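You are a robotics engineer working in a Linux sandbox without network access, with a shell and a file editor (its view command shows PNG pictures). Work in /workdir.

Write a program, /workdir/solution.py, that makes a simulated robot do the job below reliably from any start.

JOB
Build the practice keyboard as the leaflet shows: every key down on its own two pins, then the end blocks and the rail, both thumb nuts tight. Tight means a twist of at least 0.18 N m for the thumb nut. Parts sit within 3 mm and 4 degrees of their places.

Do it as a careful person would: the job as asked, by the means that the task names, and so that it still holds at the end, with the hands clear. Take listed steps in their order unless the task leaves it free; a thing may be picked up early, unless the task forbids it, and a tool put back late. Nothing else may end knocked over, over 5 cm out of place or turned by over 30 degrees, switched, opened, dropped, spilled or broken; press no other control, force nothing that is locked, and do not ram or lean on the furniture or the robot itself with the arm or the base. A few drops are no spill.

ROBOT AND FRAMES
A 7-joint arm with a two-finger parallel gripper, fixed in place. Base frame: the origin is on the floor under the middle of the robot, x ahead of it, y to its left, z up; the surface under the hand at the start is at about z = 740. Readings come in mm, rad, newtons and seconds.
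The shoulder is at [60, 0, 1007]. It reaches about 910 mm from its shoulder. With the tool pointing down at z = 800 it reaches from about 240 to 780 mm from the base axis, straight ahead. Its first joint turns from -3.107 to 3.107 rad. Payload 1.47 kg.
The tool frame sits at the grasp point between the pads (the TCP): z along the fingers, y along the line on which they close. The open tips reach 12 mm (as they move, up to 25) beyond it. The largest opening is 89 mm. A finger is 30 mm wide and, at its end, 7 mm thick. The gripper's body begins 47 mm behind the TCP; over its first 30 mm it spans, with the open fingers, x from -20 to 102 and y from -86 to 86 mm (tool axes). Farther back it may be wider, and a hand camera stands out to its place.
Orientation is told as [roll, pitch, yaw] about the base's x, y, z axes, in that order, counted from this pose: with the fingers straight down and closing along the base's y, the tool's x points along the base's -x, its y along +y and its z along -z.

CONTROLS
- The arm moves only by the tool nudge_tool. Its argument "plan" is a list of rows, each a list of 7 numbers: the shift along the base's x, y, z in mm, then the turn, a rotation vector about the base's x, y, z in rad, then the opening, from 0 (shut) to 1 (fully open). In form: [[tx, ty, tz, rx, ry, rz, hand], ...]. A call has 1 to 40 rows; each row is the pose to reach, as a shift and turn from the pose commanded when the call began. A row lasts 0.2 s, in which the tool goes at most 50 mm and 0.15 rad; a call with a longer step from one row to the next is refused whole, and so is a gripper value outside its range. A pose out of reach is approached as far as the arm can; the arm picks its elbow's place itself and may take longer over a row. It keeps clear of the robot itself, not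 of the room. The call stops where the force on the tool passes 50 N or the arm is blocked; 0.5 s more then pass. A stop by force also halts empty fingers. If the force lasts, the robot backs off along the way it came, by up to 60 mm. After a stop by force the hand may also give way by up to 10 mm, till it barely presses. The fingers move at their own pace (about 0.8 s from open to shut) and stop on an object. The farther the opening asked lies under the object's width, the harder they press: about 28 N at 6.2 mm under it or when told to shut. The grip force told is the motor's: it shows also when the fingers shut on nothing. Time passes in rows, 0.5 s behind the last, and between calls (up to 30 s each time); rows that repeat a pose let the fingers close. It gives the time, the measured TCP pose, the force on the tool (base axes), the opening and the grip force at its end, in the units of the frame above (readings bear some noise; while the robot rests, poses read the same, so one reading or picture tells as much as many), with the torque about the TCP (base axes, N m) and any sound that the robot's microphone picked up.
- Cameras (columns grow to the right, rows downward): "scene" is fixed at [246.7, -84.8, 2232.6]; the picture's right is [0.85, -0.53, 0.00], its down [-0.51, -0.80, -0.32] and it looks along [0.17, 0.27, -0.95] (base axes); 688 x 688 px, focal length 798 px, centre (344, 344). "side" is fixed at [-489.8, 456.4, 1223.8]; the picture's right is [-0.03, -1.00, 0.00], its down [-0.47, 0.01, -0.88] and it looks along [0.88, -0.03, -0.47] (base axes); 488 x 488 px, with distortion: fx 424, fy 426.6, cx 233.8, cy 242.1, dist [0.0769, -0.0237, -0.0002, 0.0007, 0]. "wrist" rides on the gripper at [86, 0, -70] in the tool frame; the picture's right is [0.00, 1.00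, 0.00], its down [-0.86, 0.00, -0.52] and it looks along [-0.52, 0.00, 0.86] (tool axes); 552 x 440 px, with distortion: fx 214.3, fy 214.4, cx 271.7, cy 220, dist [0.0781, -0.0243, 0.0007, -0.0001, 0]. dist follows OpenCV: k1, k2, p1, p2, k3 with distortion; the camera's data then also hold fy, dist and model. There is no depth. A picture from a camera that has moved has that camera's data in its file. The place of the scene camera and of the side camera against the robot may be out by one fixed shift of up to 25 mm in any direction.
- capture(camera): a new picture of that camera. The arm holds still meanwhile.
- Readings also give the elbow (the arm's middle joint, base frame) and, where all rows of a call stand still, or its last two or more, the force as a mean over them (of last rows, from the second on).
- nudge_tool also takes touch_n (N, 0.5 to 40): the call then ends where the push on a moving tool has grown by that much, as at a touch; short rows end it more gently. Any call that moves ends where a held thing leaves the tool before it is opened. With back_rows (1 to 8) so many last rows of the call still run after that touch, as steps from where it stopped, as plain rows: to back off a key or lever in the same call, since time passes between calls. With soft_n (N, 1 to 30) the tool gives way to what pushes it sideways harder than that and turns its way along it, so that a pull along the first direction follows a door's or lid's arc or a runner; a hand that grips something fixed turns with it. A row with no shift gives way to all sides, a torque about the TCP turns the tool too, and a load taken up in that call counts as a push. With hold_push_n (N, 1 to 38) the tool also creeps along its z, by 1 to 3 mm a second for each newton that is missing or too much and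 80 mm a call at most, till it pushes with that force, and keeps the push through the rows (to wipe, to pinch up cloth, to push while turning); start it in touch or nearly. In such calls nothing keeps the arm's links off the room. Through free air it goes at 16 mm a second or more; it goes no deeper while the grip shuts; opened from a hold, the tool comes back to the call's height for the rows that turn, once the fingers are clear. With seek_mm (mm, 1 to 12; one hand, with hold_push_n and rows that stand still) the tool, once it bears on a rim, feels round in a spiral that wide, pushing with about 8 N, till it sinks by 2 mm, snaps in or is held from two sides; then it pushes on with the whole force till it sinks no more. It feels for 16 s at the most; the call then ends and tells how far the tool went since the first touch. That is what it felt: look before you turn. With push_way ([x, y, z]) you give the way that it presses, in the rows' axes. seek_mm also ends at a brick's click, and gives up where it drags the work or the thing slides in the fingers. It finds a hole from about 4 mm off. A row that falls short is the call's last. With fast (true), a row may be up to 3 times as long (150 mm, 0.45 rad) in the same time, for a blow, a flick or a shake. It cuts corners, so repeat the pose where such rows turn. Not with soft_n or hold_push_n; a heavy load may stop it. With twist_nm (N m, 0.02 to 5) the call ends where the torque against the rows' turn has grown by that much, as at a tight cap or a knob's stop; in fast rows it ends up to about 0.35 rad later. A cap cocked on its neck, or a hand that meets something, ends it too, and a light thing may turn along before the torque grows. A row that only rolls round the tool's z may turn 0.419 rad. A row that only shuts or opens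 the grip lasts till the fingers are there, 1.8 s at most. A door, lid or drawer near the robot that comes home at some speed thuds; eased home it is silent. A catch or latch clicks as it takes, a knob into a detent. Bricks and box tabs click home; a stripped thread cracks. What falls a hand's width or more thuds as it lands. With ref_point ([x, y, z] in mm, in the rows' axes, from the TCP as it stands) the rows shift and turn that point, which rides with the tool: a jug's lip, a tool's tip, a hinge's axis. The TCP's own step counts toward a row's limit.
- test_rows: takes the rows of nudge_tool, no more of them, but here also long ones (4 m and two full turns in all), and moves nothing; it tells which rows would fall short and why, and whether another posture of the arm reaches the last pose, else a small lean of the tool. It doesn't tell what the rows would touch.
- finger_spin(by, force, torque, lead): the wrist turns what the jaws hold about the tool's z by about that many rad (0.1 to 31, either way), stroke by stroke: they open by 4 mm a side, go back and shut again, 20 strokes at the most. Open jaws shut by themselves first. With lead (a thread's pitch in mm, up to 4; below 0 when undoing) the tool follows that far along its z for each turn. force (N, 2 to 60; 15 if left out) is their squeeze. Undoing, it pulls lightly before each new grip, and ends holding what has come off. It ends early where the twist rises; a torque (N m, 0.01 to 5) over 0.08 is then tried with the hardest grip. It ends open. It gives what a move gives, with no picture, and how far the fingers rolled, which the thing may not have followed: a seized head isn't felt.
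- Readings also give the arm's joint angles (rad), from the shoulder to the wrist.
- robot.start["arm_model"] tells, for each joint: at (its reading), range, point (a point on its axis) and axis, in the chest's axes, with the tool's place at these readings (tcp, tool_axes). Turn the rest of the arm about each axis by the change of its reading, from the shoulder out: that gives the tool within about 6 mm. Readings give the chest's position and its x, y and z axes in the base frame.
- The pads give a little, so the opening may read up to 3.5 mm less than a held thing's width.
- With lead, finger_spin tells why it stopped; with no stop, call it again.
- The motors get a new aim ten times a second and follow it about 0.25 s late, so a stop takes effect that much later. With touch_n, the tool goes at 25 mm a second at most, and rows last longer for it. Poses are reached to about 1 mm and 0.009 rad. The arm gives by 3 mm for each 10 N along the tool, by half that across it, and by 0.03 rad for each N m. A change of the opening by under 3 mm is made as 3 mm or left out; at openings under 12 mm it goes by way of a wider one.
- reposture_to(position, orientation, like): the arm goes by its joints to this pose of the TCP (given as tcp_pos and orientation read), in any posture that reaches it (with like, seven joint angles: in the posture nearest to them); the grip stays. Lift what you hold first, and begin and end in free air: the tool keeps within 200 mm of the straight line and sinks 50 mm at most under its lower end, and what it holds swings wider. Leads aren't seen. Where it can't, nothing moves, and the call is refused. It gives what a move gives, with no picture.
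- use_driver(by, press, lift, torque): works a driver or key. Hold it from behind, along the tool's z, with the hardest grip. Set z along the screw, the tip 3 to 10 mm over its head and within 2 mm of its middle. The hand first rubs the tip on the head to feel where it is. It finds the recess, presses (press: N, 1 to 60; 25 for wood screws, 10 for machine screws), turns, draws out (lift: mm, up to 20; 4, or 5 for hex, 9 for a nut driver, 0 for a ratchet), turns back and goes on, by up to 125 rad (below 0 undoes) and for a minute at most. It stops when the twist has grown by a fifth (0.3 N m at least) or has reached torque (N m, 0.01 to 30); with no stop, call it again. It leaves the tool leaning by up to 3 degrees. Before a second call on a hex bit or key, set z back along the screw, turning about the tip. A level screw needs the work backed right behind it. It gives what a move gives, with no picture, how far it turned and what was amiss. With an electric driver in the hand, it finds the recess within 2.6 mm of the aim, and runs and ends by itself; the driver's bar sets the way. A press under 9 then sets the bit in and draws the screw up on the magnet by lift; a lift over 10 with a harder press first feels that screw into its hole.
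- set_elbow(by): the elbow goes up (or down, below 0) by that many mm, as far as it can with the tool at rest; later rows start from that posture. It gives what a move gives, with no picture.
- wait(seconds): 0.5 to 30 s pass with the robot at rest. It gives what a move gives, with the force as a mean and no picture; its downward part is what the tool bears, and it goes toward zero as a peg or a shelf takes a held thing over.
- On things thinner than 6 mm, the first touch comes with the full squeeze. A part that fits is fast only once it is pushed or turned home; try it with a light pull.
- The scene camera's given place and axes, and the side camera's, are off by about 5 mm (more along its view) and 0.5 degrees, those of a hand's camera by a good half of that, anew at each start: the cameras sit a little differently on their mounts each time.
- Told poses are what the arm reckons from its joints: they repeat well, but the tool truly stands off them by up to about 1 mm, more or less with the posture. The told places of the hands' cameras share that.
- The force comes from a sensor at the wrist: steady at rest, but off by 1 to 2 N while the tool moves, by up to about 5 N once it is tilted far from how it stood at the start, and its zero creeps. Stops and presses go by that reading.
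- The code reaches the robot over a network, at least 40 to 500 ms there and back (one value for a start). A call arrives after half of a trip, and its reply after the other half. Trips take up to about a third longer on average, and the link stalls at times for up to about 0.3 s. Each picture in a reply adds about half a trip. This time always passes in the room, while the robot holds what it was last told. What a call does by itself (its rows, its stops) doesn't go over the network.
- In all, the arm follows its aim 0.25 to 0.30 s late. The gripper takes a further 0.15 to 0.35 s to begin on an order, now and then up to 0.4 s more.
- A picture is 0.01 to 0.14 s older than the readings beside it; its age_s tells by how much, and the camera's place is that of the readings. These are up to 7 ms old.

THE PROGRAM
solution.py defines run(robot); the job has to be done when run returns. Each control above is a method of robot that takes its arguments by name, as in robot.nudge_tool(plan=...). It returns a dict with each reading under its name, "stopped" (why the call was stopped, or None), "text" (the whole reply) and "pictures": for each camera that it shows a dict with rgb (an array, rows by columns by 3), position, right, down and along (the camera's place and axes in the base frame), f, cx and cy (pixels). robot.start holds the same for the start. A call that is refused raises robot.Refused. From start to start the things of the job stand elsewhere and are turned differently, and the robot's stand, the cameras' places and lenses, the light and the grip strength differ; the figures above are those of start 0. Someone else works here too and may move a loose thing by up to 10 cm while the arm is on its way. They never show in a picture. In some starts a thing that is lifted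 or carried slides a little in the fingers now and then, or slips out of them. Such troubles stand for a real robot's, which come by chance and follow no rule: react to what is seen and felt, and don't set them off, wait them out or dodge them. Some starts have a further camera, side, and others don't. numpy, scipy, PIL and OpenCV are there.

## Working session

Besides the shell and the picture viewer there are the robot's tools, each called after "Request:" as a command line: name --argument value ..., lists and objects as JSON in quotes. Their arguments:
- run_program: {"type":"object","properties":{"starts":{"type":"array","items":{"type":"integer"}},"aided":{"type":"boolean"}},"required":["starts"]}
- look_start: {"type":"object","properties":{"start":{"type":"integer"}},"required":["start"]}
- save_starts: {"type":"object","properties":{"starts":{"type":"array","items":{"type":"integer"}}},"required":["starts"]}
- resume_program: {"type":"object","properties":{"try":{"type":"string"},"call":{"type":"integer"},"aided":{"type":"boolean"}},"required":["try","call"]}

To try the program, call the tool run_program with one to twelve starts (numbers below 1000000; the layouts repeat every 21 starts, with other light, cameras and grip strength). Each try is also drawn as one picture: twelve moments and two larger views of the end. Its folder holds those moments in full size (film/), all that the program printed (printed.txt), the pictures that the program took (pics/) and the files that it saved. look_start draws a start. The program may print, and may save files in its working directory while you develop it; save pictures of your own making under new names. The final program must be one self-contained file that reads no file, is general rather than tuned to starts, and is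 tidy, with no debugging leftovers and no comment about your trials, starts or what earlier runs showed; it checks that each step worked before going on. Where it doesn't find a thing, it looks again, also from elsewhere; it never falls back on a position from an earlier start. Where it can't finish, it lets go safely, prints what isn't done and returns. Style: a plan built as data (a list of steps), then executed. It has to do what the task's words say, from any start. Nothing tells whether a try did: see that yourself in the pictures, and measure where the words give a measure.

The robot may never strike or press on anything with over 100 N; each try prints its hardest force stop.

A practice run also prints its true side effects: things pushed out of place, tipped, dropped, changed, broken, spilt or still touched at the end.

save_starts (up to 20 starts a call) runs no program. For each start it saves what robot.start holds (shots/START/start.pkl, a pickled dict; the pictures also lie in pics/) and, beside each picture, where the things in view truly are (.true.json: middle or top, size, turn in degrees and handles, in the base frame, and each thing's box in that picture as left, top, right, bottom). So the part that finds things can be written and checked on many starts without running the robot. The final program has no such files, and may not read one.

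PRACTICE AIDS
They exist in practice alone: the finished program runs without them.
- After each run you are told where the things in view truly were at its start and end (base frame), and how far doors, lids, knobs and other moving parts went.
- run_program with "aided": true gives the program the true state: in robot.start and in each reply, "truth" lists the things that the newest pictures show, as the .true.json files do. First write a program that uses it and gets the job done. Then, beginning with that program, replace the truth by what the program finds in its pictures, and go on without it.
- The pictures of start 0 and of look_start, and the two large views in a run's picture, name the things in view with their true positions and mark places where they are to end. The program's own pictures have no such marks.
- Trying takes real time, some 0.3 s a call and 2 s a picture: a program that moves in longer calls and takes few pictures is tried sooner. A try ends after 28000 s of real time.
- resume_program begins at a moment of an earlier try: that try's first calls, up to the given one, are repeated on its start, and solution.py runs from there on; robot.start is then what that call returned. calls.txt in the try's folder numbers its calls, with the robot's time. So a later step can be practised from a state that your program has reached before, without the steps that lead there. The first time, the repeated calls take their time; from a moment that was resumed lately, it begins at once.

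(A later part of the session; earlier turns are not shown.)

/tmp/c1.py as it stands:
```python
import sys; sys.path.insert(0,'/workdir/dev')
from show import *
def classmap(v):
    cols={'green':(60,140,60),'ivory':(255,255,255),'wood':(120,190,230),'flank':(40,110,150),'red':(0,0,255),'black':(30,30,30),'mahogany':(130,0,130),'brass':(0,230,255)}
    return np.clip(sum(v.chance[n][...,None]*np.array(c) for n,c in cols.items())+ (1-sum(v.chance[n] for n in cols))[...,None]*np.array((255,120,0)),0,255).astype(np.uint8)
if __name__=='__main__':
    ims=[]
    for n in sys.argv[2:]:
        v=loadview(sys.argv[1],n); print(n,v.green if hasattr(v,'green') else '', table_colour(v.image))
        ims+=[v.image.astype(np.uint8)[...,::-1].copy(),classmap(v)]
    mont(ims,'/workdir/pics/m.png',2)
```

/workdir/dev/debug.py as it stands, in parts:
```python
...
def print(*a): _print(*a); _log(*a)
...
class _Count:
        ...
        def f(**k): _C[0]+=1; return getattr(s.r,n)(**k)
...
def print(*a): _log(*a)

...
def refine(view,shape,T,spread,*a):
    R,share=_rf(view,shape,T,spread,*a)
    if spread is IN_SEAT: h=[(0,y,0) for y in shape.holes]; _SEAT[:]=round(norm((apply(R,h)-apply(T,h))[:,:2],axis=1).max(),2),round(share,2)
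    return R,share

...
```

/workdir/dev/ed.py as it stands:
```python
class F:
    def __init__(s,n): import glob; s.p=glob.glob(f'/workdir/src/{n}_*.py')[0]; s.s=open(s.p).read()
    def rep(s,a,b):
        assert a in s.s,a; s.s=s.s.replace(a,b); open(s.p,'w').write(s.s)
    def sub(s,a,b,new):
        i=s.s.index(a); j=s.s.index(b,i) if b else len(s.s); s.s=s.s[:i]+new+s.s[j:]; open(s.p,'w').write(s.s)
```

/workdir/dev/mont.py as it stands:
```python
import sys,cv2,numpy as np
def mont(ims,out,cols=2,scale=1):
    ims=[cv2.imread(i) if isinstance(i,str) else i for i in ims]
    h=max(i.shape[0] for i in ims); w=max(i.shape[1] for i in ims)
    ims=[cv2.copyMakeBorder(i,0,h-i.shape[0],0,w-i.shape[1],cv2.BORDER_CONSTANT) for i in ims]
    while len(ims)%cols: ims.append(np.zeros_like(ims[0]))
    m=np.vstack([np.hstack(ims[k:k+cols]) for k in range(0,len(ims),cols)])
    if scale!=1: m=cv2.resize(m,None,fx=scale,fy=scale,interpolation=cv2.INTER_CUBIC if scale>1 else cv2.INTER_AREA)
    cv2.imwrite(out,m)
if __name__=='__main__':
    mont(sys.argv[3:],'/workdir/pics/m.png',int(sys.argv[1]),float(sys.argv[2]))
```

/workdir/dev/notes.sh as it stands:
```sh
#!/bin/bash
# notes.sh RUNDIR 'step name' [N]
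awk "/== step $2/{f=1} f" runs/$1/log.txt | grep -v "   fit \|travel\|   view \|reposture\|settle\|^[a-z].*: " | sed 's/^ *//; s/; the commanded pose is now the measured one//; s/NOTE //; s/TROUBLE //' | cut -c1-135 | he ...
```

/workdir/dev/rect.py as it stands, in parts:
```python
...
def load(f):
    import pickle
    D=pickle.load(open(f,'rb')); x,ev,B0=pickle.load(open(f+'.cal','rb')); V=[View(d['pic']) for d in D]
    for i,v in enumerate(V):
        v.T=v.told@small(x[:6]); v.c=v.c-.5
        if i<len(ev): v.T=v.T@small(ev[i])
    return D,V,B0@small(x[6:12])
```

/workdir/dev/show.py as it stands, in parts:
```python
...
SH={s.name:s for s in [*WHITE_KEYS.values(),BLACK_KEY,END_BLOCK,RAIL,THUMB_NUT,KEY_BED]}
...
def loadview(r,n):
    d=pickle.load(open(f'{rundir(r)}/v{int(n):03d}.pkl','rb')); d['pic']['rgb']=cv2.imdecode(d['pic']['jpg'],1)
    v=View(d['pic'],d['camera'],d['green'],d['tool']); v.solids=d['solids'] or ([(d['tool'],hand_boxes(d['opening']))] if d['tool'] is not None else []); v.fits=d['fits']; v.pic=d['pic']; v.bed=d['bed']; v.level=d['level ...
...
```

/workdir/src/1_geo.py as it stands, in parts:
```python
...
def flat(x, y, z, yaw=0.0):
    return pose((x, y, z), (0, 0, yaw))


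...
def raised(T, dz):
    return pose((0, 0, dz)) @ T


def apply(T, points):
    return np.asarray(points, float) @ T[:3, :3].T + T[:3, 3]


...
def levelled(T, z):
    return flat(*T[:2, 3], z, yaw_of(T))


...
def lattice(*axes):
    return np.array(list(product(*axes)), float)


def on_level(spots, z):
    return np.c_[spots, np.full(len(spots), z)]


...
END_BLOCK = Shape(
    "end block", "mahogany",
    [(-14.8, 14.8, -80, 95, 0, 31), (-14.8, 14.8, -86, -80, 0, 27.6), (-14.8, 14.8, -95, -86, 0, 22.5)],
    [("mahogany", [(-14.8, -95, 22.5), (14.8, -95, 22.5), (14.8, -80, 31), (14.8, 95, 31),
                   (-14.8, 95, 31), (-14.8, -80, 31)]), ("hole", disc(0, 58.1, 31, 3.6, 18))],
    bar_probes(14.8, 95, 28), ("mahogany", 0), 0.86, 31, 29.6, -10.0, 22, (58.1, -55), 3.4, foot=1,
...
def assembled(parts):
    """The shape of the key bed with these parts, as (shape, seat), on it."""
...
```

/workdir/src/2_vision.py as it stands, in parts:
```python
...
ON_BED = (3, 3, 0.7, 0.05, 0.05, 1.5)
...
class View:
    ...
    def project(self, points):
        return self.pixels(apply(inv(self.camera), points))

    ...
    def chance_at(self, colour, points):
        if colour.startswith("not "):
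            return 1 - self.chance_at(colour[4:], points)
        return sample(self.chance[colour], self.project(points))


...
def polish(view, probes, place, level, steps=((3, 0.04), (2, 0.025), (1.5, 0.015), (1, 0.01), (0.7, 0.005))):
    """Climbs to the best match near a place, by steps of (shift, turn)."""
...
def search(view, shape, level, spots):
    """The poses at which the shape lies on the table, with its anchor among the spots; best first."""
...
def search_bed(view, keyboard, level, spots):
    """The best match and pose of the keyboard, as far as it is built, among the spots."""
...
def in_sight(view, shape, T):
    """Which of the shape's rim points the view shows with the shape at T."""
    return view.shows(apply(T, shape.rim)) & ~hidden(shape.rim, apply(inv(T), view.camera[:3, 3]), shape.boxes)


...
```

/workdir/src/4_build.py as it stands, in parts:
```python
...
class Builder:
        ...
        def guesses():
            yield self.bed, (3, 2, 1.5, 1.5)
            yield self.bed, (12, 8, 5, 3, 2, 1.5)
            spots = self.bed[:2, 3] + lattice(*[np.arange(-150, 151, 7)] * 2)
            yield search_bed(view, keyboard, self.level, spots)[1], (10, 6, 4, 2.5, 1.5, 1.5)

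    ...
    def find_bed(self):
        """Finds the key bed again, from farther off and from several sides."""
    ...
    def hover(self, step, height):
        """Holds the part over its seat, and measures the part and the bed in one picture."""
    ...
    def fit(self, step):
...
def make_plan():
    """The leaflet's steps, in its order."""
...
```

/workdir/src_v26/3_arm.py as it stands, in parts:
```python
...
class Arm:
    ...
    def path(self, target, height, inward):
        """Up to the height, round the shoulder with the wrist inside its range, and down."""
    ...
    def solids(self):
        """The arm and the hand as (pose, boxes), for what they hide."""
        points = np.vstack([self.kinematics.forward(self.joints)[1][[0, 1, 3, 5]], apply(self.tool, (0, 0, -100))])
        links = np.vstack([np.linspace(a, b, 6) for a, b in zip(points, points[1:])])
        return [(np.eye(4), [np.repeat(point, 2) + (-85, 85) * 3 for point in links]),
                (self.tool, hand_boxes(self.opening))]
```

View /workdir/pics/m.png

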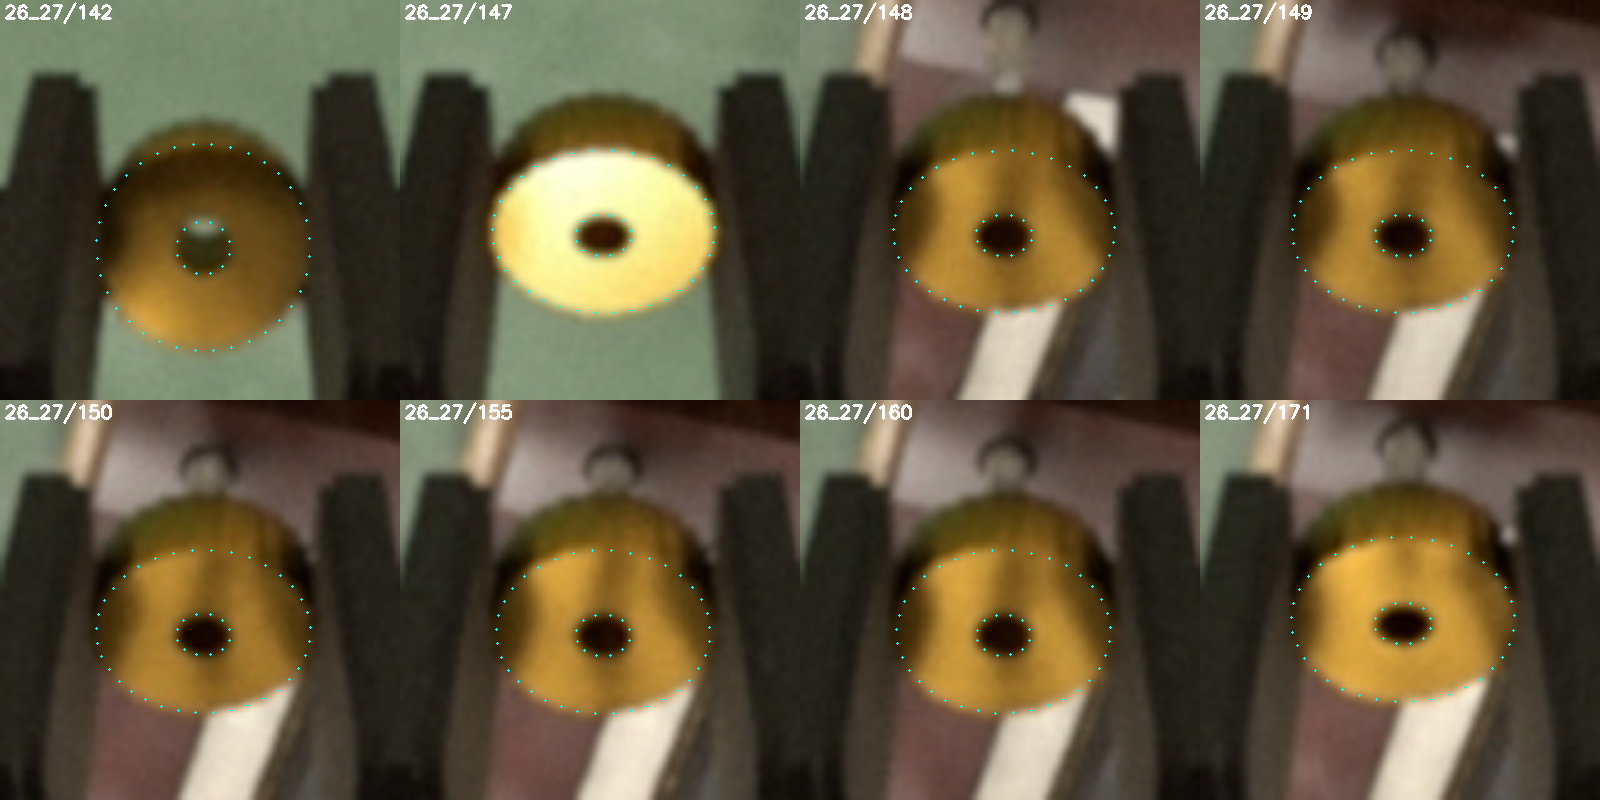

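```bash
cd /workdir && cat > /tmp/c8.py <<'E'
import sys,re; sys.path.insert(0,'/workdir/dev')
from show import *
for d in sorted(glob.glob('runs/02[1-6]_*')):
    r=d[5:8].lstrip('0')+'_'+d.split('start')[1]
    for l in open(d+'/log.txt'):
        if 'SLID' in l:
            n=int(l.split()[-1]); v=loadview(r,n); f=[f for f in v.fits if f[0]=='measure_held']
            if len(f)<2: continue
            sh=SH[f[0][1]]; b=max(f[1:],key=lambda f:f[3]); v.solids=v.solids[:1]
            if b[3]<f[0][3]+.12: continue
            rim=sh.rim[in_sight(v,sh,b[2])]
            e=norm(v.project(apply(b[2],rim))-v.project(apply(f[0][2],rim)),axis=1)
            print(r,n,sh.name[:6],'%.2f>%.2f'%(f[0][3],b[3]),'px %.1f/%.1f'%(e.mean(),e.max()),''.join(l.split('opening')[0].split()[1:]))
E
python3 /tmp/c8.py | sort -t x -k2 -n | awk '{print}' | head -40; python3 /tmp/c8.py | wc -l
```

```text
21_13 159 black  0.74>0.89 px 0.4/0.7 [0.1,0.1,1.6][-0.011,0.0,0.002]
26_27 149 thumb  0.77>0.90 px 0.4/0.9 [-0.1,-3.8,-3.3][-0.041,0.0,-0.0]
26_27 160 thumb  0.81>0.94 px 0.4/0.8 [-0.0,0.6,0.9][-0.028,0.001,-0.0]
21_1 93 black  0.78>0.96 px 0.5/1.4 [0.1,1.1,1.4][0.017,0.001,-0.001]
23_10 80 black  0.79>1.00 px 0.5/0.9 [0.1,-0.0,2.4][-0.021,-0.001,0.001]
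23_11 106 black  0.76>0.96 px 0.5/1.4 [0.1,-0.2,2.3][-0.028,0.001,0.002]
23_14 79 black  0.70>0.85 px 0.5/1.0 [-0.2,0.7,1.5][0.01,0.001,-0.003]
23_20 100 black  0.75>0.94 px 0.5/1.7 [-0.2,0.6,0.7][0.021,0.0,-0.004]
25_14 187 black  0.76>0.88 px 0.5/1.1 [-0.2,0.9,1.4][0.013,0.001,-0.001]
25_14 221 black  0.75>0.93 px 0.5/1.2 [0.5,0.8,1.2][0.016,0.0,0.009]
25_8 215 black  0.70>0.84 px 0.5/1.0 [-0.1,0.7,-2.1][0.034,0.001,-0.001]
26_23 113 end bl 0.78>0.93 px 0.5/0.8 [0.0,-1.7,0.4][0.005,0.0,-0.003]
26_25 93 black  0.79>0.92 px 0.5/1.3 [-0.0,0.8,1.4][0.013,-0.0,0.0]
21_13 95 black  0.76>0.97 px 0.6/1.2 [-0.1,-0.1,2.1][-0.016,-0.0,-0.002]
23_10 87 black  0.71>0.94 px 0.6/1.0 [0.1,-0.0,2.2][-0.019,-0.0,0.0]
26_26 81 black  0.72>0.86 px 0.6/1.5 [0.2,0.9,0.9][0.022,-0.0,-0.003]
26_26 98 black  0.71>0.87 px 0.6/1.3 [0.5,1.0,1.1][0.017,0.001,0.008]
26_28 123 black  0.79>0.92 px 0.6/1.3 [0.0,1.0,1.2][0.017,0.0,0.001]
23_10 27 D 0.84>0.98 px 0.7/3.5 [0.1,-0.2,2.6][-0.016,0.0,0.002]
23_14 114 black  0.71>0.87 px 0.7/1.6 [0.2,1.0,1.3][0.019,-0.0,0.005]
25_14 192 black  0.81>0.98 px 0.7/1.5 [-0.3,1.0,1.3][0.015,-0.0,0.002]
25_8 11 C 0.78>0.98 px 0.7/2.5 [0.0,-2.0,2.6][-0.028,-0.001,0.001]
25_8 214 black  0.66>0.88 px 0.7/1.3 [0.0,-1.0,2.4][-0.023,0.001,0.0]
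26_26 105 black  0.71>0.84 px 0.7/1.8 [-0.3,1.3,1.1][0.023,-0.0,-0.005]
26_28 168 thumb  0.62>1.00 px 0.7/1.2 [0.0,1.3,-2.7][0.018,-0.0,-0.0]
21_6 101 black  0.71>0.96 px 0.8/2.2 [-0.1,0.8,1.4][0.015,0.001,-0.001]
22_8 11 C 0.76>0.98 px 0.8/2.8 [-0.1,-1.9,2.7][-0.034,-0.001,-0.006]
23_15 61 G 0.72>0.96 px 0.8/1.9 [0.3,0.1,1.9][-0.0,0.001,-0.006]
23_15 69 A 0.77>0.98 px 0.8/2.8 [0.0,0.1,2.2][-0.008,0.0,0.0]
24_8 11 C 0.71>0.99 px 0.8/2.8 [-0.1,-1.6,2.9][-0.031,-0.001,-0.005]
26_25 100 black  0.64>0.89 px 0.8/2.9 [-0.5,2.6,-2.2][0.02,-0.0,-0.006]
21_1 55 B 0.84>0.99 px 0.9/4.3 [-0.0,-0.2,2.5][-0.018,-0.0,-0.001]
23_10 32 E 0.83>1.00 px 0.9/5.2 [0.2,-0.3,2.9][-0.028,0.0,0.002]
23_11 99 black  0.75>0.99 px 0.9/1.9 [-0.2,0.5,2.2][-0.009,0.001,-0.001]
23_20 92 black  0.71>0.93 px 0.9/2.3 [0.2,0.7,1.1][0.024,0.001,0.003]
24_8 22 C 0.73>0.96 px 0.9/3.0 [-0.0,0.8,1.5][0.022,0.0,0.0]
25_8 144 black  0.74>0.87 px 0.9/1.8 [0.0,0.9,2.6][-0.008,0.001,-0.001]
26_28 15 C 0.76>0.96 px 0.9/2.7 [-0.0,0.9,1.3][0.02,0.0,0.0]
26_31 80 black  0.72>0.88 px 0.9/1.8 [0.1,1.1,1.1][0.02,0.0,0.002]
26_31 86 black  0.74>0.87 px 0.9/2.4 [0.1,1.4,2.3][0.02,-0.0,0.0]
82
```

```bash
cd /workdir && cat > /tmp/c9.py <<'E'
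import sys,re,time; sys.path.insert(0,'/workdir/dev')
from show import *
from multiprocessing import Pool
PL=make_plan()
def one(d):
    r=d[5:8].lstrip('0')+'_'+d.split('start')[1]; k=-1; out=[]; seen=set()
    for l in open(d+'/log.txt'):
        if l.startswith('== step'): k+=1
        if 'measure_bed' in l and k>=0:
            n=int(l.split()[1])
            if n in seen: continue
            seen.add(n); v=loadview(r,n); f=[f for f in v.fits if f[1]=='keyboard'][-1]
            if f[3]>.8 or f[3]<.62: continue
            K=assembled((s.shape,s.seat) for s in PL[:k]); T=levelled(f[2],v.level); t=time.time()
            T0,s0=refine(v,K,T,ON_BED,(3,2,1.5,1.5))
            alts=[refine(v,K,T@flat(x,y,0),ON_BED,(3,2,1.5,1.5)) for x,y in((0,4.5),(0,-4.5),(4.5,0),(-4.5,0))]
            A,s=max(alts,key=lambda a:a[1]); dd=norm(apply(A,PL[k].seat[:3,3])[:2]-apply(T0,PL[k].seat[:3,3])[:2])
            out.append((r,n,k,s0,s,dd,(time.time()-t)/5))
    return out
if __name__=='__main__':
    with Pool(2) as P: R=sum(P.map(one,sorted(glob.glob('runs/026_*'))),[])
    print(len(R),'t',np.mean([x[-1] for x in R]))
    for x in R:
        if x[5]>1.2 and x[4]>x[3]-.02: print(x[0],x[1],x[2],'%.2f %.2f d%.1f'%x[3:6])
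E
OMP_NUM_THREADS=1 python3 /tmp/c9.py
```

```text
236 t 0.12029889781596297
26_25 80 8 0.64 0.76 d2.0
26_25 82 8 0.62 0.76 d1.5
26_25 183 17 0.68 0.81 d4.6
26_25 184 17 0.66 0.76 d4.9
26_25 185 17 0.65 0.79 d4.8
26_25 186 17 0.67 0.72 d4.8
26_25 187 17 0.64 0.76 d5.0
26_25 188 17 0.65 0.75 d4.8
26_25 189 17 0.66 0.77 d4.9
26_25 190 17 0.67 0.79 d4.9
26_25 191 17 0.64 0.76 d5.0
26_25 192 17 0.65 0.75 d4.7
26_25 193 17 0.65 0.75 d5.1
26_25 194 17 0.67 0.76 d4.9
26_25 195 17 0.65 0.73 d4.9
26_25 198 17 0.65 0.81 d5.0
26_26 137 16 0.65 0.65 d4.5
26_26 138 16 0.66 0.65 d4.2
26_28 30 1 0.72 0.72 d5.0
```

```bash
cd /workdir && python3 /tmp/c8.py | grep thumb; for f in runs/02[1-6]_*/log.txt; do awk -v f=${f:5:11} '/== step/{s=$3" "$4} s~/thumb/&&/reached/{o=o" "$2} s~/thumb/&&/SLID/{o=o" S"} /== step right thumb/{o=o" |"} END{print f,o}' $f; done | cut -c1-150; echo; for f in runs/026_*/log.txt; do awk -v f=${f:5:11} '/== step/{s=$3$4} /reached/{n[s]++} END{o="";for(k in n) if(n[k]>1) o=o" "k":"n[k]; print f,o}' $f; done
```

```text
26_27 149 thumb  0.77>0.90 px 0.4/0.9 [-0.1,-3.8,-3.3][-0.041,0.0,-0.0]
26_27 160 thumb  0.81>0.94 px 0.4/0.8 [-0.0,0.6,0.9][-0.028,0.001,-0.0]
26_28 168 thumb  0.62>1.00 px 0.7/1.2 [0.0,1.3,-2.7][0.018,-0.0,-0.0]
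021_start1/  63.8 | 63.8
021_start13  64.0 | 70.0 70.5 70.2 70.3 63.3
021_start6/  63.9 | 63.6
022_start4/ 
022_start8/ 
022_start9/ 
023_start10  63.8 | 63.3
023_start11  64.0 | 64.6
023_start14  63.4 | 70.6 70.2 63.1
023_start15  64.1 | 63.5
023_start19  S 63.4 | 70.0 69.0 69.5 70.2 62.6
023_start20  63.5 | 64.3
024_start4/ 
024_start8/ 
024_start9/  63.8 | 63.9
025_start14  63.6 | 69.8 69.4 69.1 71.2 63.2
025_start4/  63.7 | 63.7
025_start8/  64.4 | 64.0
026_start21  63.2 | 70.0 69.5 69.8 70.8 63.8
026_start22  69.8 63.5 | 64.1
026_start23  63.8 | 69.3 63.1
026_start24  63.5 | 63.4
026_start25  69.7 63.3 | 72.4 72.2 72.4 72.4 72.2 72.0 72.2 72.1 71.8 71.5 71.8 72.0 64.0
026_start26  69.8 64.5 | 64.4
026_start27  S 68.1 67.9 68.0 68.0 67.9 67.7 67.7 67.9 68.1 67.1 67.3 S 68.7 63.4 | 64.7
026_start28  63.8 | S 64.4
026_start29 
026_start30  64.3 | 64.0
026_start31  63.7 | 64.0
026_start32  63.4 | 64.0

026_start21  rightthumb:5 keyA:2 keyC:2 keyD:2 keyF:2 keyG:2
026_start22  leftthumb:2 keyA:2 keyC:3 keyD:3 keyF:3 keyG:2
026_start23  rightthumb:2 keyA:2 keyC:2 keyD:2 keyF:2 keyG:2
026_start24  keyA:2 keyC:2 keyD:2 keyF:2 keyG:2
026_start25  rightthumb:13 leftthumb:2 keyA:2 keyC:3 keyD:2 keyE:2 keyF:3 keyG:2
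026_start26  leftthumb:2 keyA:2 keyB:2 keyC:2 keyD:2 keyF:2 keyG:2
026_start27  leftthumb:13 keyA:2 keyC:3 keyD:3 keyF:2 keyG:2
026_start28  keyA:2 keyB:2 keyC:6 keyD:2 keyF:4 keyG:2
026_start29 
026_start30  keyA:2 keyC:2 keyD:2 keyF:2 keyG:2
026_start31  keyA:2 keyC:3 keyD:2 keyF:2 keyG:3
026_start32  keyA:2 keyC:2 keyD:2 keyF:2 keyG:2
```

```bash
cd /workdir && python3 - <<'E'
import sys; sys.path.insert(0,'dev')
from ed import F
f=F(4)
f.rep('''            share *= min(in_sight(view, shape, seen).sum() / max(edges, 1), 1)
            if share > best:
''','''            share *= min(in_sight(view, shape, seen).sum() / max(edges, 1), 1)
            before, after = (view.project(apply(place, shape.rim)) for place in (view.tool @ guess, seen))
            if share > best and norm(after - before, axis=1).max() > 1.6:
''')
f.sub('''        def guesses():
            yield self.bed, (3, 2, 1.5, 1.5)''','''    def find_bed(self):''','''        def fitted(guess, reaches=(3, 2, 1.5, 1.5)):
            return refine(view, keyboard, raised(guess, self.level - guess[2, 3]), ON_BED, reaches)

        def fits():
            yield fitted(self.bed)
            yield fitted(self.bed, (12, 8, 5, 3, 2, 1.5))
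            spots = self.bed[:2, 3] + lattice(*[np.arange(-150, 151, 7)] * 2)
            yield fitted(search_bed(view, keyboard, self.level, spots)[1], (10, 6, 4, 2.5, 1.5, 1.5))

        for T, share in fits():
            if 0.55 < share < 0.8:                          # it may have caught on the wrong ones of many like edges
                others = [fitted(T @ flat(x, y, 0)) for x, y in ((0, 4.5), (0, -4.5), (4.5, 0), (-4.5, 0))]
                T, share = max([(T, share)] + [fit for fit in others if fit[1] > share + 0.04], key=lambda fit: fit[1])
            if share > 0.62:
                self.bed = levelled(T, T[2, 3])
                return True
        return False

''')
f.rep('''        for k in range(12):
            self.hover(step, hover)
''','''        for k in range(12):
            if k == 7:
                self.find_bed()
            self.hover(step, hover)
''')
E
dev/notes.sh 026_start32 'right end' 26; echo; dev/notes.sh 026_start30 'left thumb' 16;  echo; dev/notes.sh 026_start31 'right thumb' 5; grep -n -B1 -A1 REFUSED runs/026_start31/log.txt | cut -c1-220
```

```text
== step right end block call 578 t 1166.8 real 1093
('no end block is to be seen upright on the table',) 1236.5 call 607
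found 177 end block -0.36 [475.0, -17.0, 83.0] up [0.61, 0.01, -0.8] yaw -173 s 14
found 182 end block 0.0 [326.0, -207.0, 52.0] up [-0.26, 0.41, 0.88] yaw -36 s 13
found 188 end block 0.52 [406.0, 481.0, -0.0] up [-0.0, -0.01, 1.0] yaw 86 s 13
SLID [-0.0, -2.5, 0.0] [0.0, 0.0, -0.002] opening 29.9 view 194
reached 21.2 k 0 of 23.5
! 1417.5 call 672 ['feel_to', 'touch'] stopped in row 13: touch [] [611.7 -20.4 809.9] [-0.5, 0.0, -0.7] 0.0
seat right end block 1.49 0.85 -0.3
== step rail call 673 t 1418.9 real 1308
reached 50.5 k 0 of 53.5
! 1460.8 call 697 ['feel_to', 'touch'] stopped in row 13: touch [] [492.5  18.7 821.8] [-0.9, 0.3, -0.3] 0.0
seat rail 0.93 0.75 0.2
== step left thumb nut call 698 t 1462.2 real 1342
! 1484.0 call 714 ['feel_to', 'lower'] stopped in row 13: touch [] [3.841e+02 7.000e-01 8.328e+02] [-0.2, -0.4, -2.3] 24.1
reached 63.4 k 0 of 64.0
! 1547.3 call 716 ['fit', 'carry_out']  ['fingers rolled: 19.024', 'strokes: 7'] [ 3.838e+02 -3.000e-01  8.306e+02] [-0.8, 0.4, -1.1] 3
! 1608.9 call 717 ['fit', 'carry_out']  ['fingers rolled: 15.708', 'strokes: 6'] [ 3.832e+02 -8.000e-01  8.279e+02] [-0.3, 0.4, -1.2] 3
! 1635.0 call 718 ['fit', 'carry_out'] the twist at the wrist rose to the torque asked for ['fingers rolled: 2.461', 'strokes: 3'] [ 3.
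! 1646.7 call 719 ['fit', 'carry_out'] the twist at the wrist rose to the torque asked for ['fingers rolled: 0.017', 'strokes: 2'] [ 3.
! 1661.6 call 726 ['feel_to', 'touch'] stopped in row 13: touch [] [3.838e+02 1.000e-01 8.360e+02] [-0.6, 0.4, -0.7] 0.0
seat left thumb nut 0.33 0.71 0.2
== step right thumb nut call 727 t 1662.8 real 1667
! 1689.0 call 745 ['feel_to', 'lower'] stopped in row 11: touch [] [598.7  36.4 832.4] [-0.4, 0.8, -1.6] 25.5
reached 64.0 k 0 of 64.0
! 1753.4 call 747 ['fit', 'carry_out']  ['fingers rolled: 19.199', 'strokes: 7'] [600.   36.3 830.7] [-0.5, 0.5, -1.4] 38.3

== step left thumb nut call 586 t 1069.0 real 1024
! 1095.9 call 604 ['feel_to', 'lower'] stopped in row 12: touch [] [377.4 466.7 832.7] [-0.6, 0.0, -0.2] 25.1
reached 64.3 k 0 of 64.0
! 1160.1 call 606 ['fit', 'carry_out']  ['fingers rolled: 18.5', 'strokes: 7'] [377.5 466.6 829.4] [-1.0, -1.2, -0.4] 38.3
! 1221.8 call 607 ['fit', 'carry_out']  ['fingers rolled: 10.088', 'strokes: 8'] [375.4 466.2 827.9] [-1.0, -0.5, -0.4] 37.0
! 1286.3 call 608 ['fit', 'carry_out']  ['fingers rolled: 8.011', 'strokes: 5'] [376.5 465.8 828.1] [-1.7, -1.0, -0.8] 38.9
! 1303.1 call 609 ['fit', 'carry_out'] the twist at the wrist rose to the torque asked for ['fingers rolled: 2.129', 'strokes: 3'] [376
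! 1316.0 call 610 ['fit', 'carry_out'] the twist at the wrist rose to the torque asked for ['fingers rolled: 0.017', 'strokes: 2'] [377
! 1327.8 call 617 ['feel_to', 'touch'] stopped in row 13: touch [] [376.6 467.  836.6] [-1.6, -1.5, 0.4] 0.0
seat left thumb nut 0.59 1.0 0.3
== step right thumb nut call 618 t 1329.0 real 1435
! 1350.2 call 635 ['feel_to', 'lower'] stopped in row 12: touch [] [536.3 314.5 832.8] [-2.2, -1.6, -0.3] 25.1
reached 64.0 k 0 of 64.0
! 1413.8 call 637 ['fit', 'carry_out']  ['fingers rolled: 19.024', 'strokes: 7'] [536.4 314.6 829.2] [-1.1, -1.2, -1.0] 38.3
! 1476.7 call 638 ['fit', 'carry_out']  ['fingers rolled: 15.708', 'strokes: 6'] [536.9 314.9 827. ] [-0.9, -1.6, -1.2] 37.3
! 1512.5 call 639 ['fit', 'carry_out'] the twist at the wrist rose to the torque asked for ['fingers rolled: 3.648', 'strokes: 4'] [536

== step right thumb nut call 622 t 1318.7 real 1400
! 1345.1 call 639 ['feel_to', 'lower'] stopped in row 11: touch [] [518.5 335.8 833.5] [-0.2, -0.7, -0.7] 24.4
reached 64.0 k 0 of 64.0
! 1409.7 call 641 ['fit', 'carry_out']  ['fingers rolled: 19.024', 'strokes: 7'] [519.8 336.7 829.9] [0.6, -1.1, -0.5] 37.2
! 1471.6 call 642 ['fit', 'carry_out']  ['fingers rolled: 15.708', 'strokes: 6'] [519.  336.4 826.5] [0.9, -0.9, -0.3] 37.2
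1004-      reposture [1.7, 0.6, 0.3, 2.2, 1.4, -1.1, -0.4] [1.6, 0.2, 0.1, 2.7, 0.6, -0.6, 0.3] [1.6, 0.2, 0.1, 2.6, 0.6, -0.6, 0.3]
1005:      reposture NOTE REFUSED [1.6, 0.2, 0.1, 2.6, 0.6, -0.6, 0.3] [1.5, 0.0, -0.1, 2.6, -0.1, -0.1, 1.0] [1.6, 0.2, 0.1, 2.6, 0.6, -0.6, 0.3]
1006:      reposture NOTE REFUSED [1.6, 0.2, 0.1, 2.6, 0.6, -0.6, 0.3] [1.5, -0.1, -0.1, 2.7, -0.1, -0.1, 1.0] [1.6, 0.2, 0.1, 2.6, 0.6, -0.6, 0.3]
1007:      reposture NOTE REFUSED [1.6, 0.2, 0.1, 2.6, 0.6, -0.6, 0.3] [1.5, -0.1, -0.1, 2.6, -0.1, -0.1, 0.9] [1.6, 0.2, 0.1, 2.6, 0.6, -0.6, 0.3]
1008-      reposture [1.6, 0.2, 0.1, 2.6, 0.6, -0.6, 0.3] [1.5, -0.2, -0.1, 2.7, -0.1, -0.1, 1.0] [1.5, -0.2, -0.0, 2.7, 0.0, -0.1, 0.9]
```

```bash
cd /workdir && awk '/== step right end/{f=1} f' runs/026_start32/log.txt | grep -vE "name_white|travel|reposture|measure_bed" | cut -c1-110 | head -36; grep stock runs/026_start32/log.txt; cat runs/026_start32/printed.txt | head; awk '/== step left end/{f=1} f' runs/026_start32/log.txt | grep -vE "name_white|travel|reposture|measure_bed" | cut -c1-110 | head -12
```

```text
== step right end block call 578 t 1166.8 real 1093
    view 161 sightings t 1166.8 call 579
    view 162 sightings t 1172.9 call 581
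    view 163 sightings t 1179.0 call 583
    view 164 sightings t 1184.1 call 585
    view 165 sightings t 1188.7 call 587
    view 166 sightings t 1195.9 call 589
    view 167 sightings t 1201.8 call 591
    view 168 sightings t 1206.8 call 593
    view 169 sightings t 1212.2 call 595
    view 170 sightings t 1216.4 call 597
    view 171 sightings t 1219.4 call 599
    view 172 sightings t 1223.5 call 601
    view 173 sightings t 1229.1 call 603
    view 174 sightings t 1233.5 call 605
    view 175 sightings t 1236.5 call 607
      TROUBLE ('no end block is to be seen upright on the table',) 1236.5 call 607
right end block: no end block is to be seen upright on the table
    view 176 seen_in_place t 1244.0 call 610
      fit 176 seen_in_place end block [-1.17, -2.8, 0.38, 0.01, 0.01, -0.17] 0.55
    view 177 look_around t 1246.5 call 612
    view 178 look_around t 1250.2 call 614
    view 179 look_around t 1253.9 call 616
    view 180 look_around t 1257.7 call 618
      NOTE found 177 end block -0.36 [475.0, -17.0, 83.0] up [0.61, 0.01, -0.8] yaw -173 s 14
    view 181 suspects t 1281.6 call 620
    view 182 look_around t 1289.4 call 622
    view 183 look_around t 1293.1 call 624
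    view 184 look_around t 1296.8 call 626
    view 185 look_around t 1300.5 call 628
      NOTE found 182 end block 0.0 [326.0, -207.0, 52.0] up [-0.26, 0.41, 0.88] yaw -36 s 13
    view 186 look_around t 1320.6 call 630
    view 187 suspects t 1338.2 call 636
    view 188 look_around t 1348.7 call 641
    view 189 look_around t 1352.4 call 643
    view 190 look_around t 1356.1 call 645
    view 8 take_stock t 50.0 call 19
    view 9 take_stock t 57.6 call 21
    view 10 take_stock t 63.9 call 23
    view 11 take_stock t 71.0 call 25
      NOTE stock A B D E E F G black  black  black  black  black  end bl high C rail thumb  thumb  17
== step left end block call 462 t 877.5 real 835
    view 131 examine t 888.9 call 465
      fit 131 measure_loose end block [-0.9, -3.47, -0.19, 0.18, -0.01, 0.52] 0.96
      fit 131 measure_loose end block [0.85, 4.07, 0.96, -0.08, -0.0, 0.56] 0.68
    view 132 take t 892.4 call 468
      fit 132 take end block [0.2, 0.06, -1.31, 0.43, 0.02, 0.01] 0.92
      ! 900.5 call 473 ['move', 'take'] stopped in row 4: the held thing left the tool [] [ 484.8 -559.   875.
      TROUBLE ('a move was stopped: stopped in row 4: the held thing left the tool; the commanded pose is now 
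left end block: a move was stopped: stopped in row 4: the held thing left the tool; the commanded pose is now 
    view 133 look_around t 906.5 call 477
    view 134 look_around t 910.4 call 479
    view 135 look_around t 914.1 call 481
```

```bash
cd /workdir && cat > /tmp/c10.py <<'E'
import sys; sys.path.insert(0,'/workdir/dev')
from show import *
from c1 import classmap
ims=[]
for n in (161,163,170,188):
    v=loadview('26_32',n); T=flat(406,481,v.level,np.radians(86-90))
    sc,pl=polish(v,END_BLOCK.probes,np.array([406,481,np.radians(-4)]),v.level)
    print(n,round(sc,2),np.round(pl,2),[round(float(v.chance_at(c,apply(flat(pl[0],pl[1],v.level,pl[2]),p)).mean()),2) for c,p in END_BLOCK.probes])
    c=np.clip(v.project(T[None,:3,3])[0].astype(int),110,np.array(v.image.shape[1::-1])-110)
    for im in (v.image.astype(np.uint8)[...,::-1],classmap(v)): ims.append(cv2.resize(im[c[1]-110:c[1]+110,c[0]-110:c[0]+110],None,fx=1.6,fy=1.6))
mont(ims,'/workdir/pics/m.png',4)
E
PYTHONPATH=/tmp python3 /tmp/c10.py
```

```text
Traceback (most recent call last):
  File "/tmp/c10.py", line 2, in <module>
    from show import *
  File "/workdir/dev/show.py", line 2, in <module>
    exec(''.join(open(f).read() for f in sorted(glob.glob('/workdir/src/*.py'))))
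    ~~~~^^^^^^^^^^^^^^^^^^^^^^^^^^^^^^^^^^^^^^^^^^^^^^^^^^^^^^^^^^^^^^^^^^^^^^^^^
  File "<string>", line 11, in <module>
ModuleNotFoundError: No module named 'cv2'
```

View /workdir/pics/m.png

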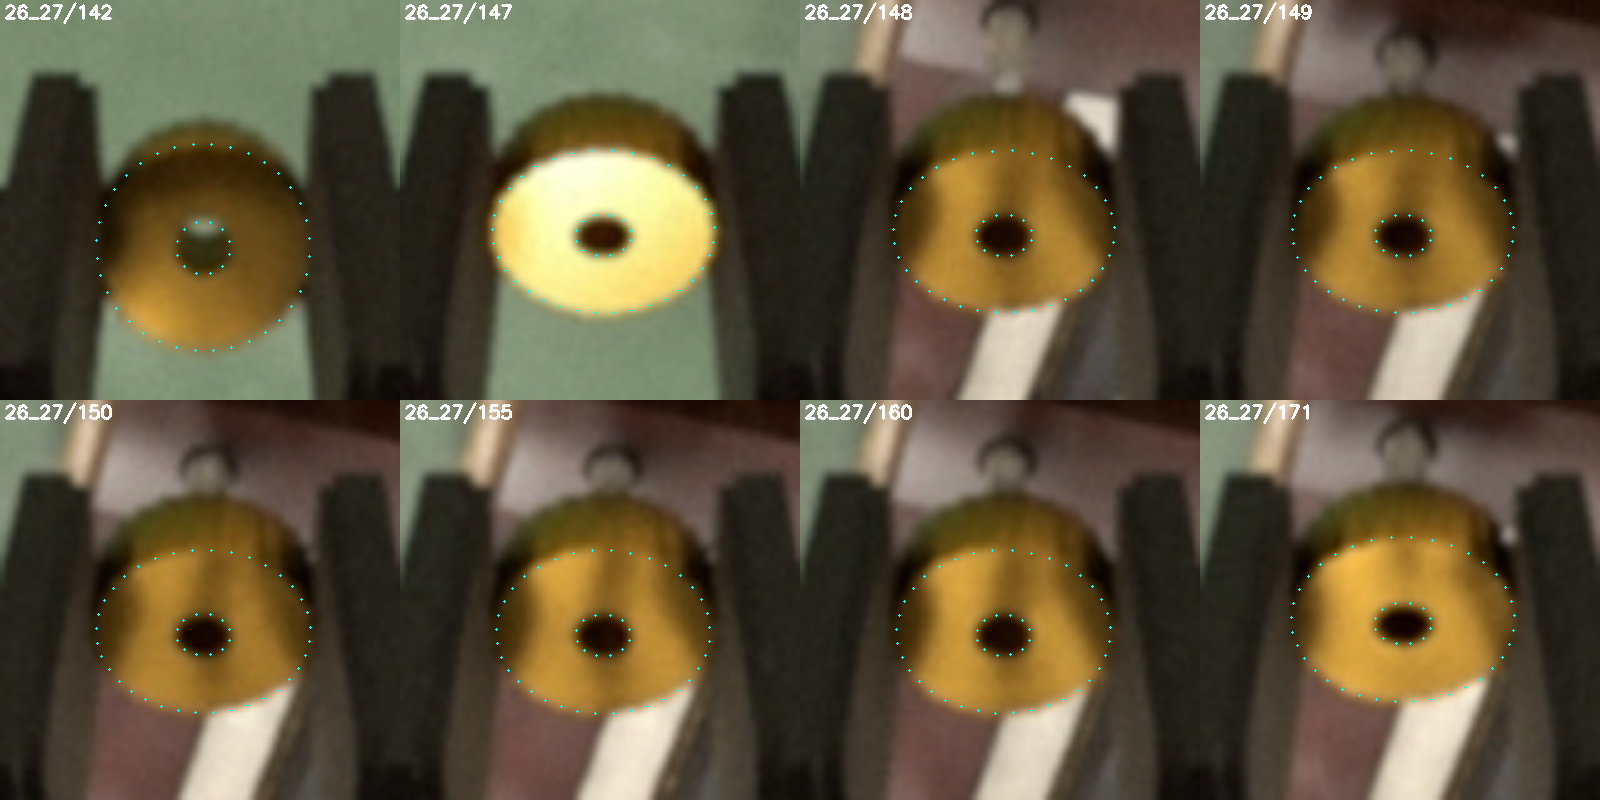

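```bash
cd /workdir
python3 /tmp/c10.py
```

```text
161 1.01 [ 4.0706e+02  4.7883e+02 -8.0000e-02] [0.96, 0.99, 1.0, 1.0, 1.0]
163 1.01 [ 4.0684e+02  4.7845e+02 -8.0000e-02] [0.97, 0.98, 1.0, 1.0, 1.0]
170 0.04 [ 4.06e+02  4.81e+02 -7.00e-02] [0.0, 0.0, 1.0, 0.0, 0.0]
188 1.01 [ 4.0658e+02  4.7767e+02 -7.0000e-02] [0.99, 0.99, 1.0, 0.99, 1.0]
```

View /workdir/pics/m.png

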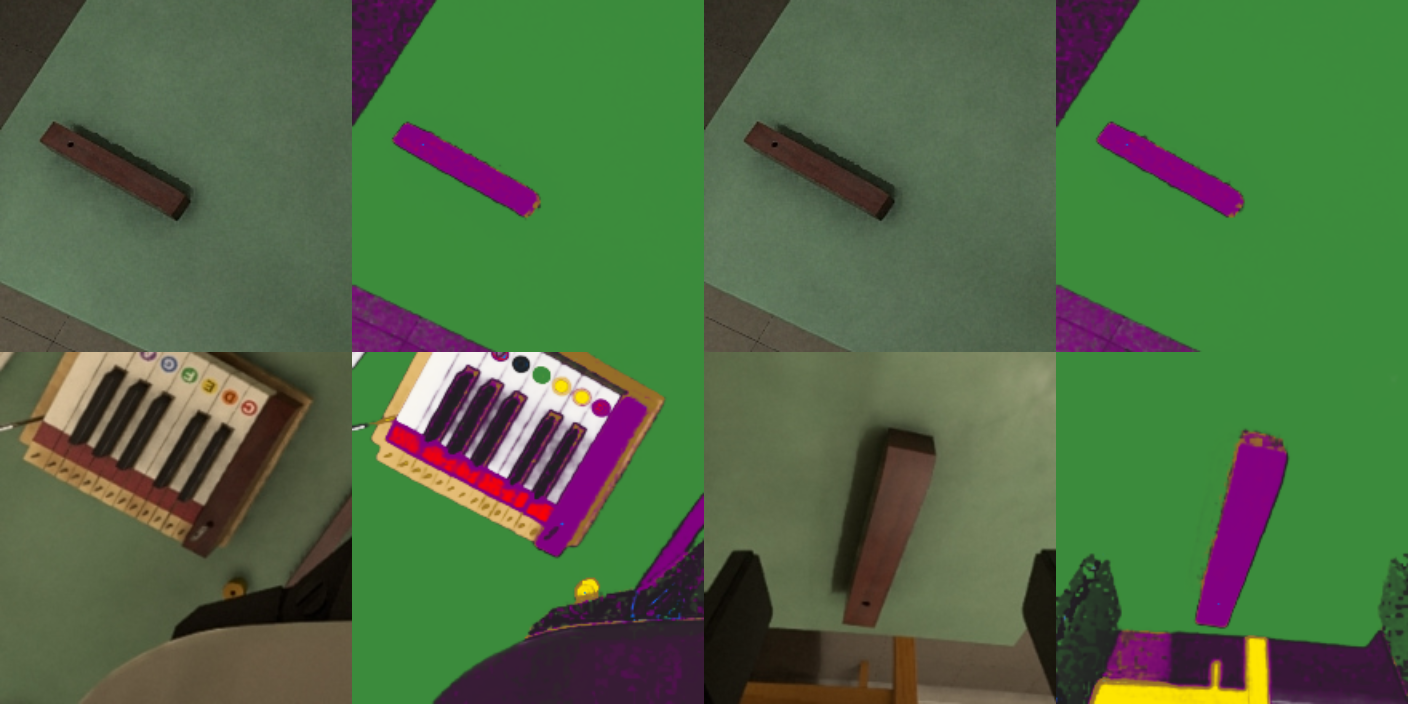

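```bash
cd /workdir && cat > /tmp/c11.py <<'E'
import sys; sys.path.insert(0,'/workdir/dev')
from show import *
ims=[]
for d in sorted(glob.glob('runs/026_*')):
    st=pickle.load(open(sorted(glob.glob(d+'/state*.pkl'))[0],'rb')); r='26_'+d.split('start')[1]
    n=[int(l.split()[1]) for l in open(d+'/log.txt') if 'survey key bed' in l][0]
    v=loadview(r,n); im=v.image.astype(np.uint8)[...,::-1].copy()
    hull=cv2.convexHull(v.project(on_level(st['table'],st['level'])).astype(np.int32)); cv2.polylines(im,[hull],True,(0,0,255),3)
    cv2.putText(im,r,(10,40),0,1.2,(0,255,255),3); ims.append(cv2.resize(im,None,fx=.5,fy=.5,interpolation=cv2.INTER_AREA))
    if r=='26_32':
        print('nearest table spot',norm(st['table']-(406,481),axis=1).min())
        v=loadview(r,161); print([(round(s,2),np.round(T[:2,3])) for s,T in search(v,END_BLOCK,st['level'],st['table'])])
mont(ims,'/workdir/pics/m.png',4)
E
python3 /tmp/c11.py
```

```text
nearest table spot 27.80287754891569
[]
```

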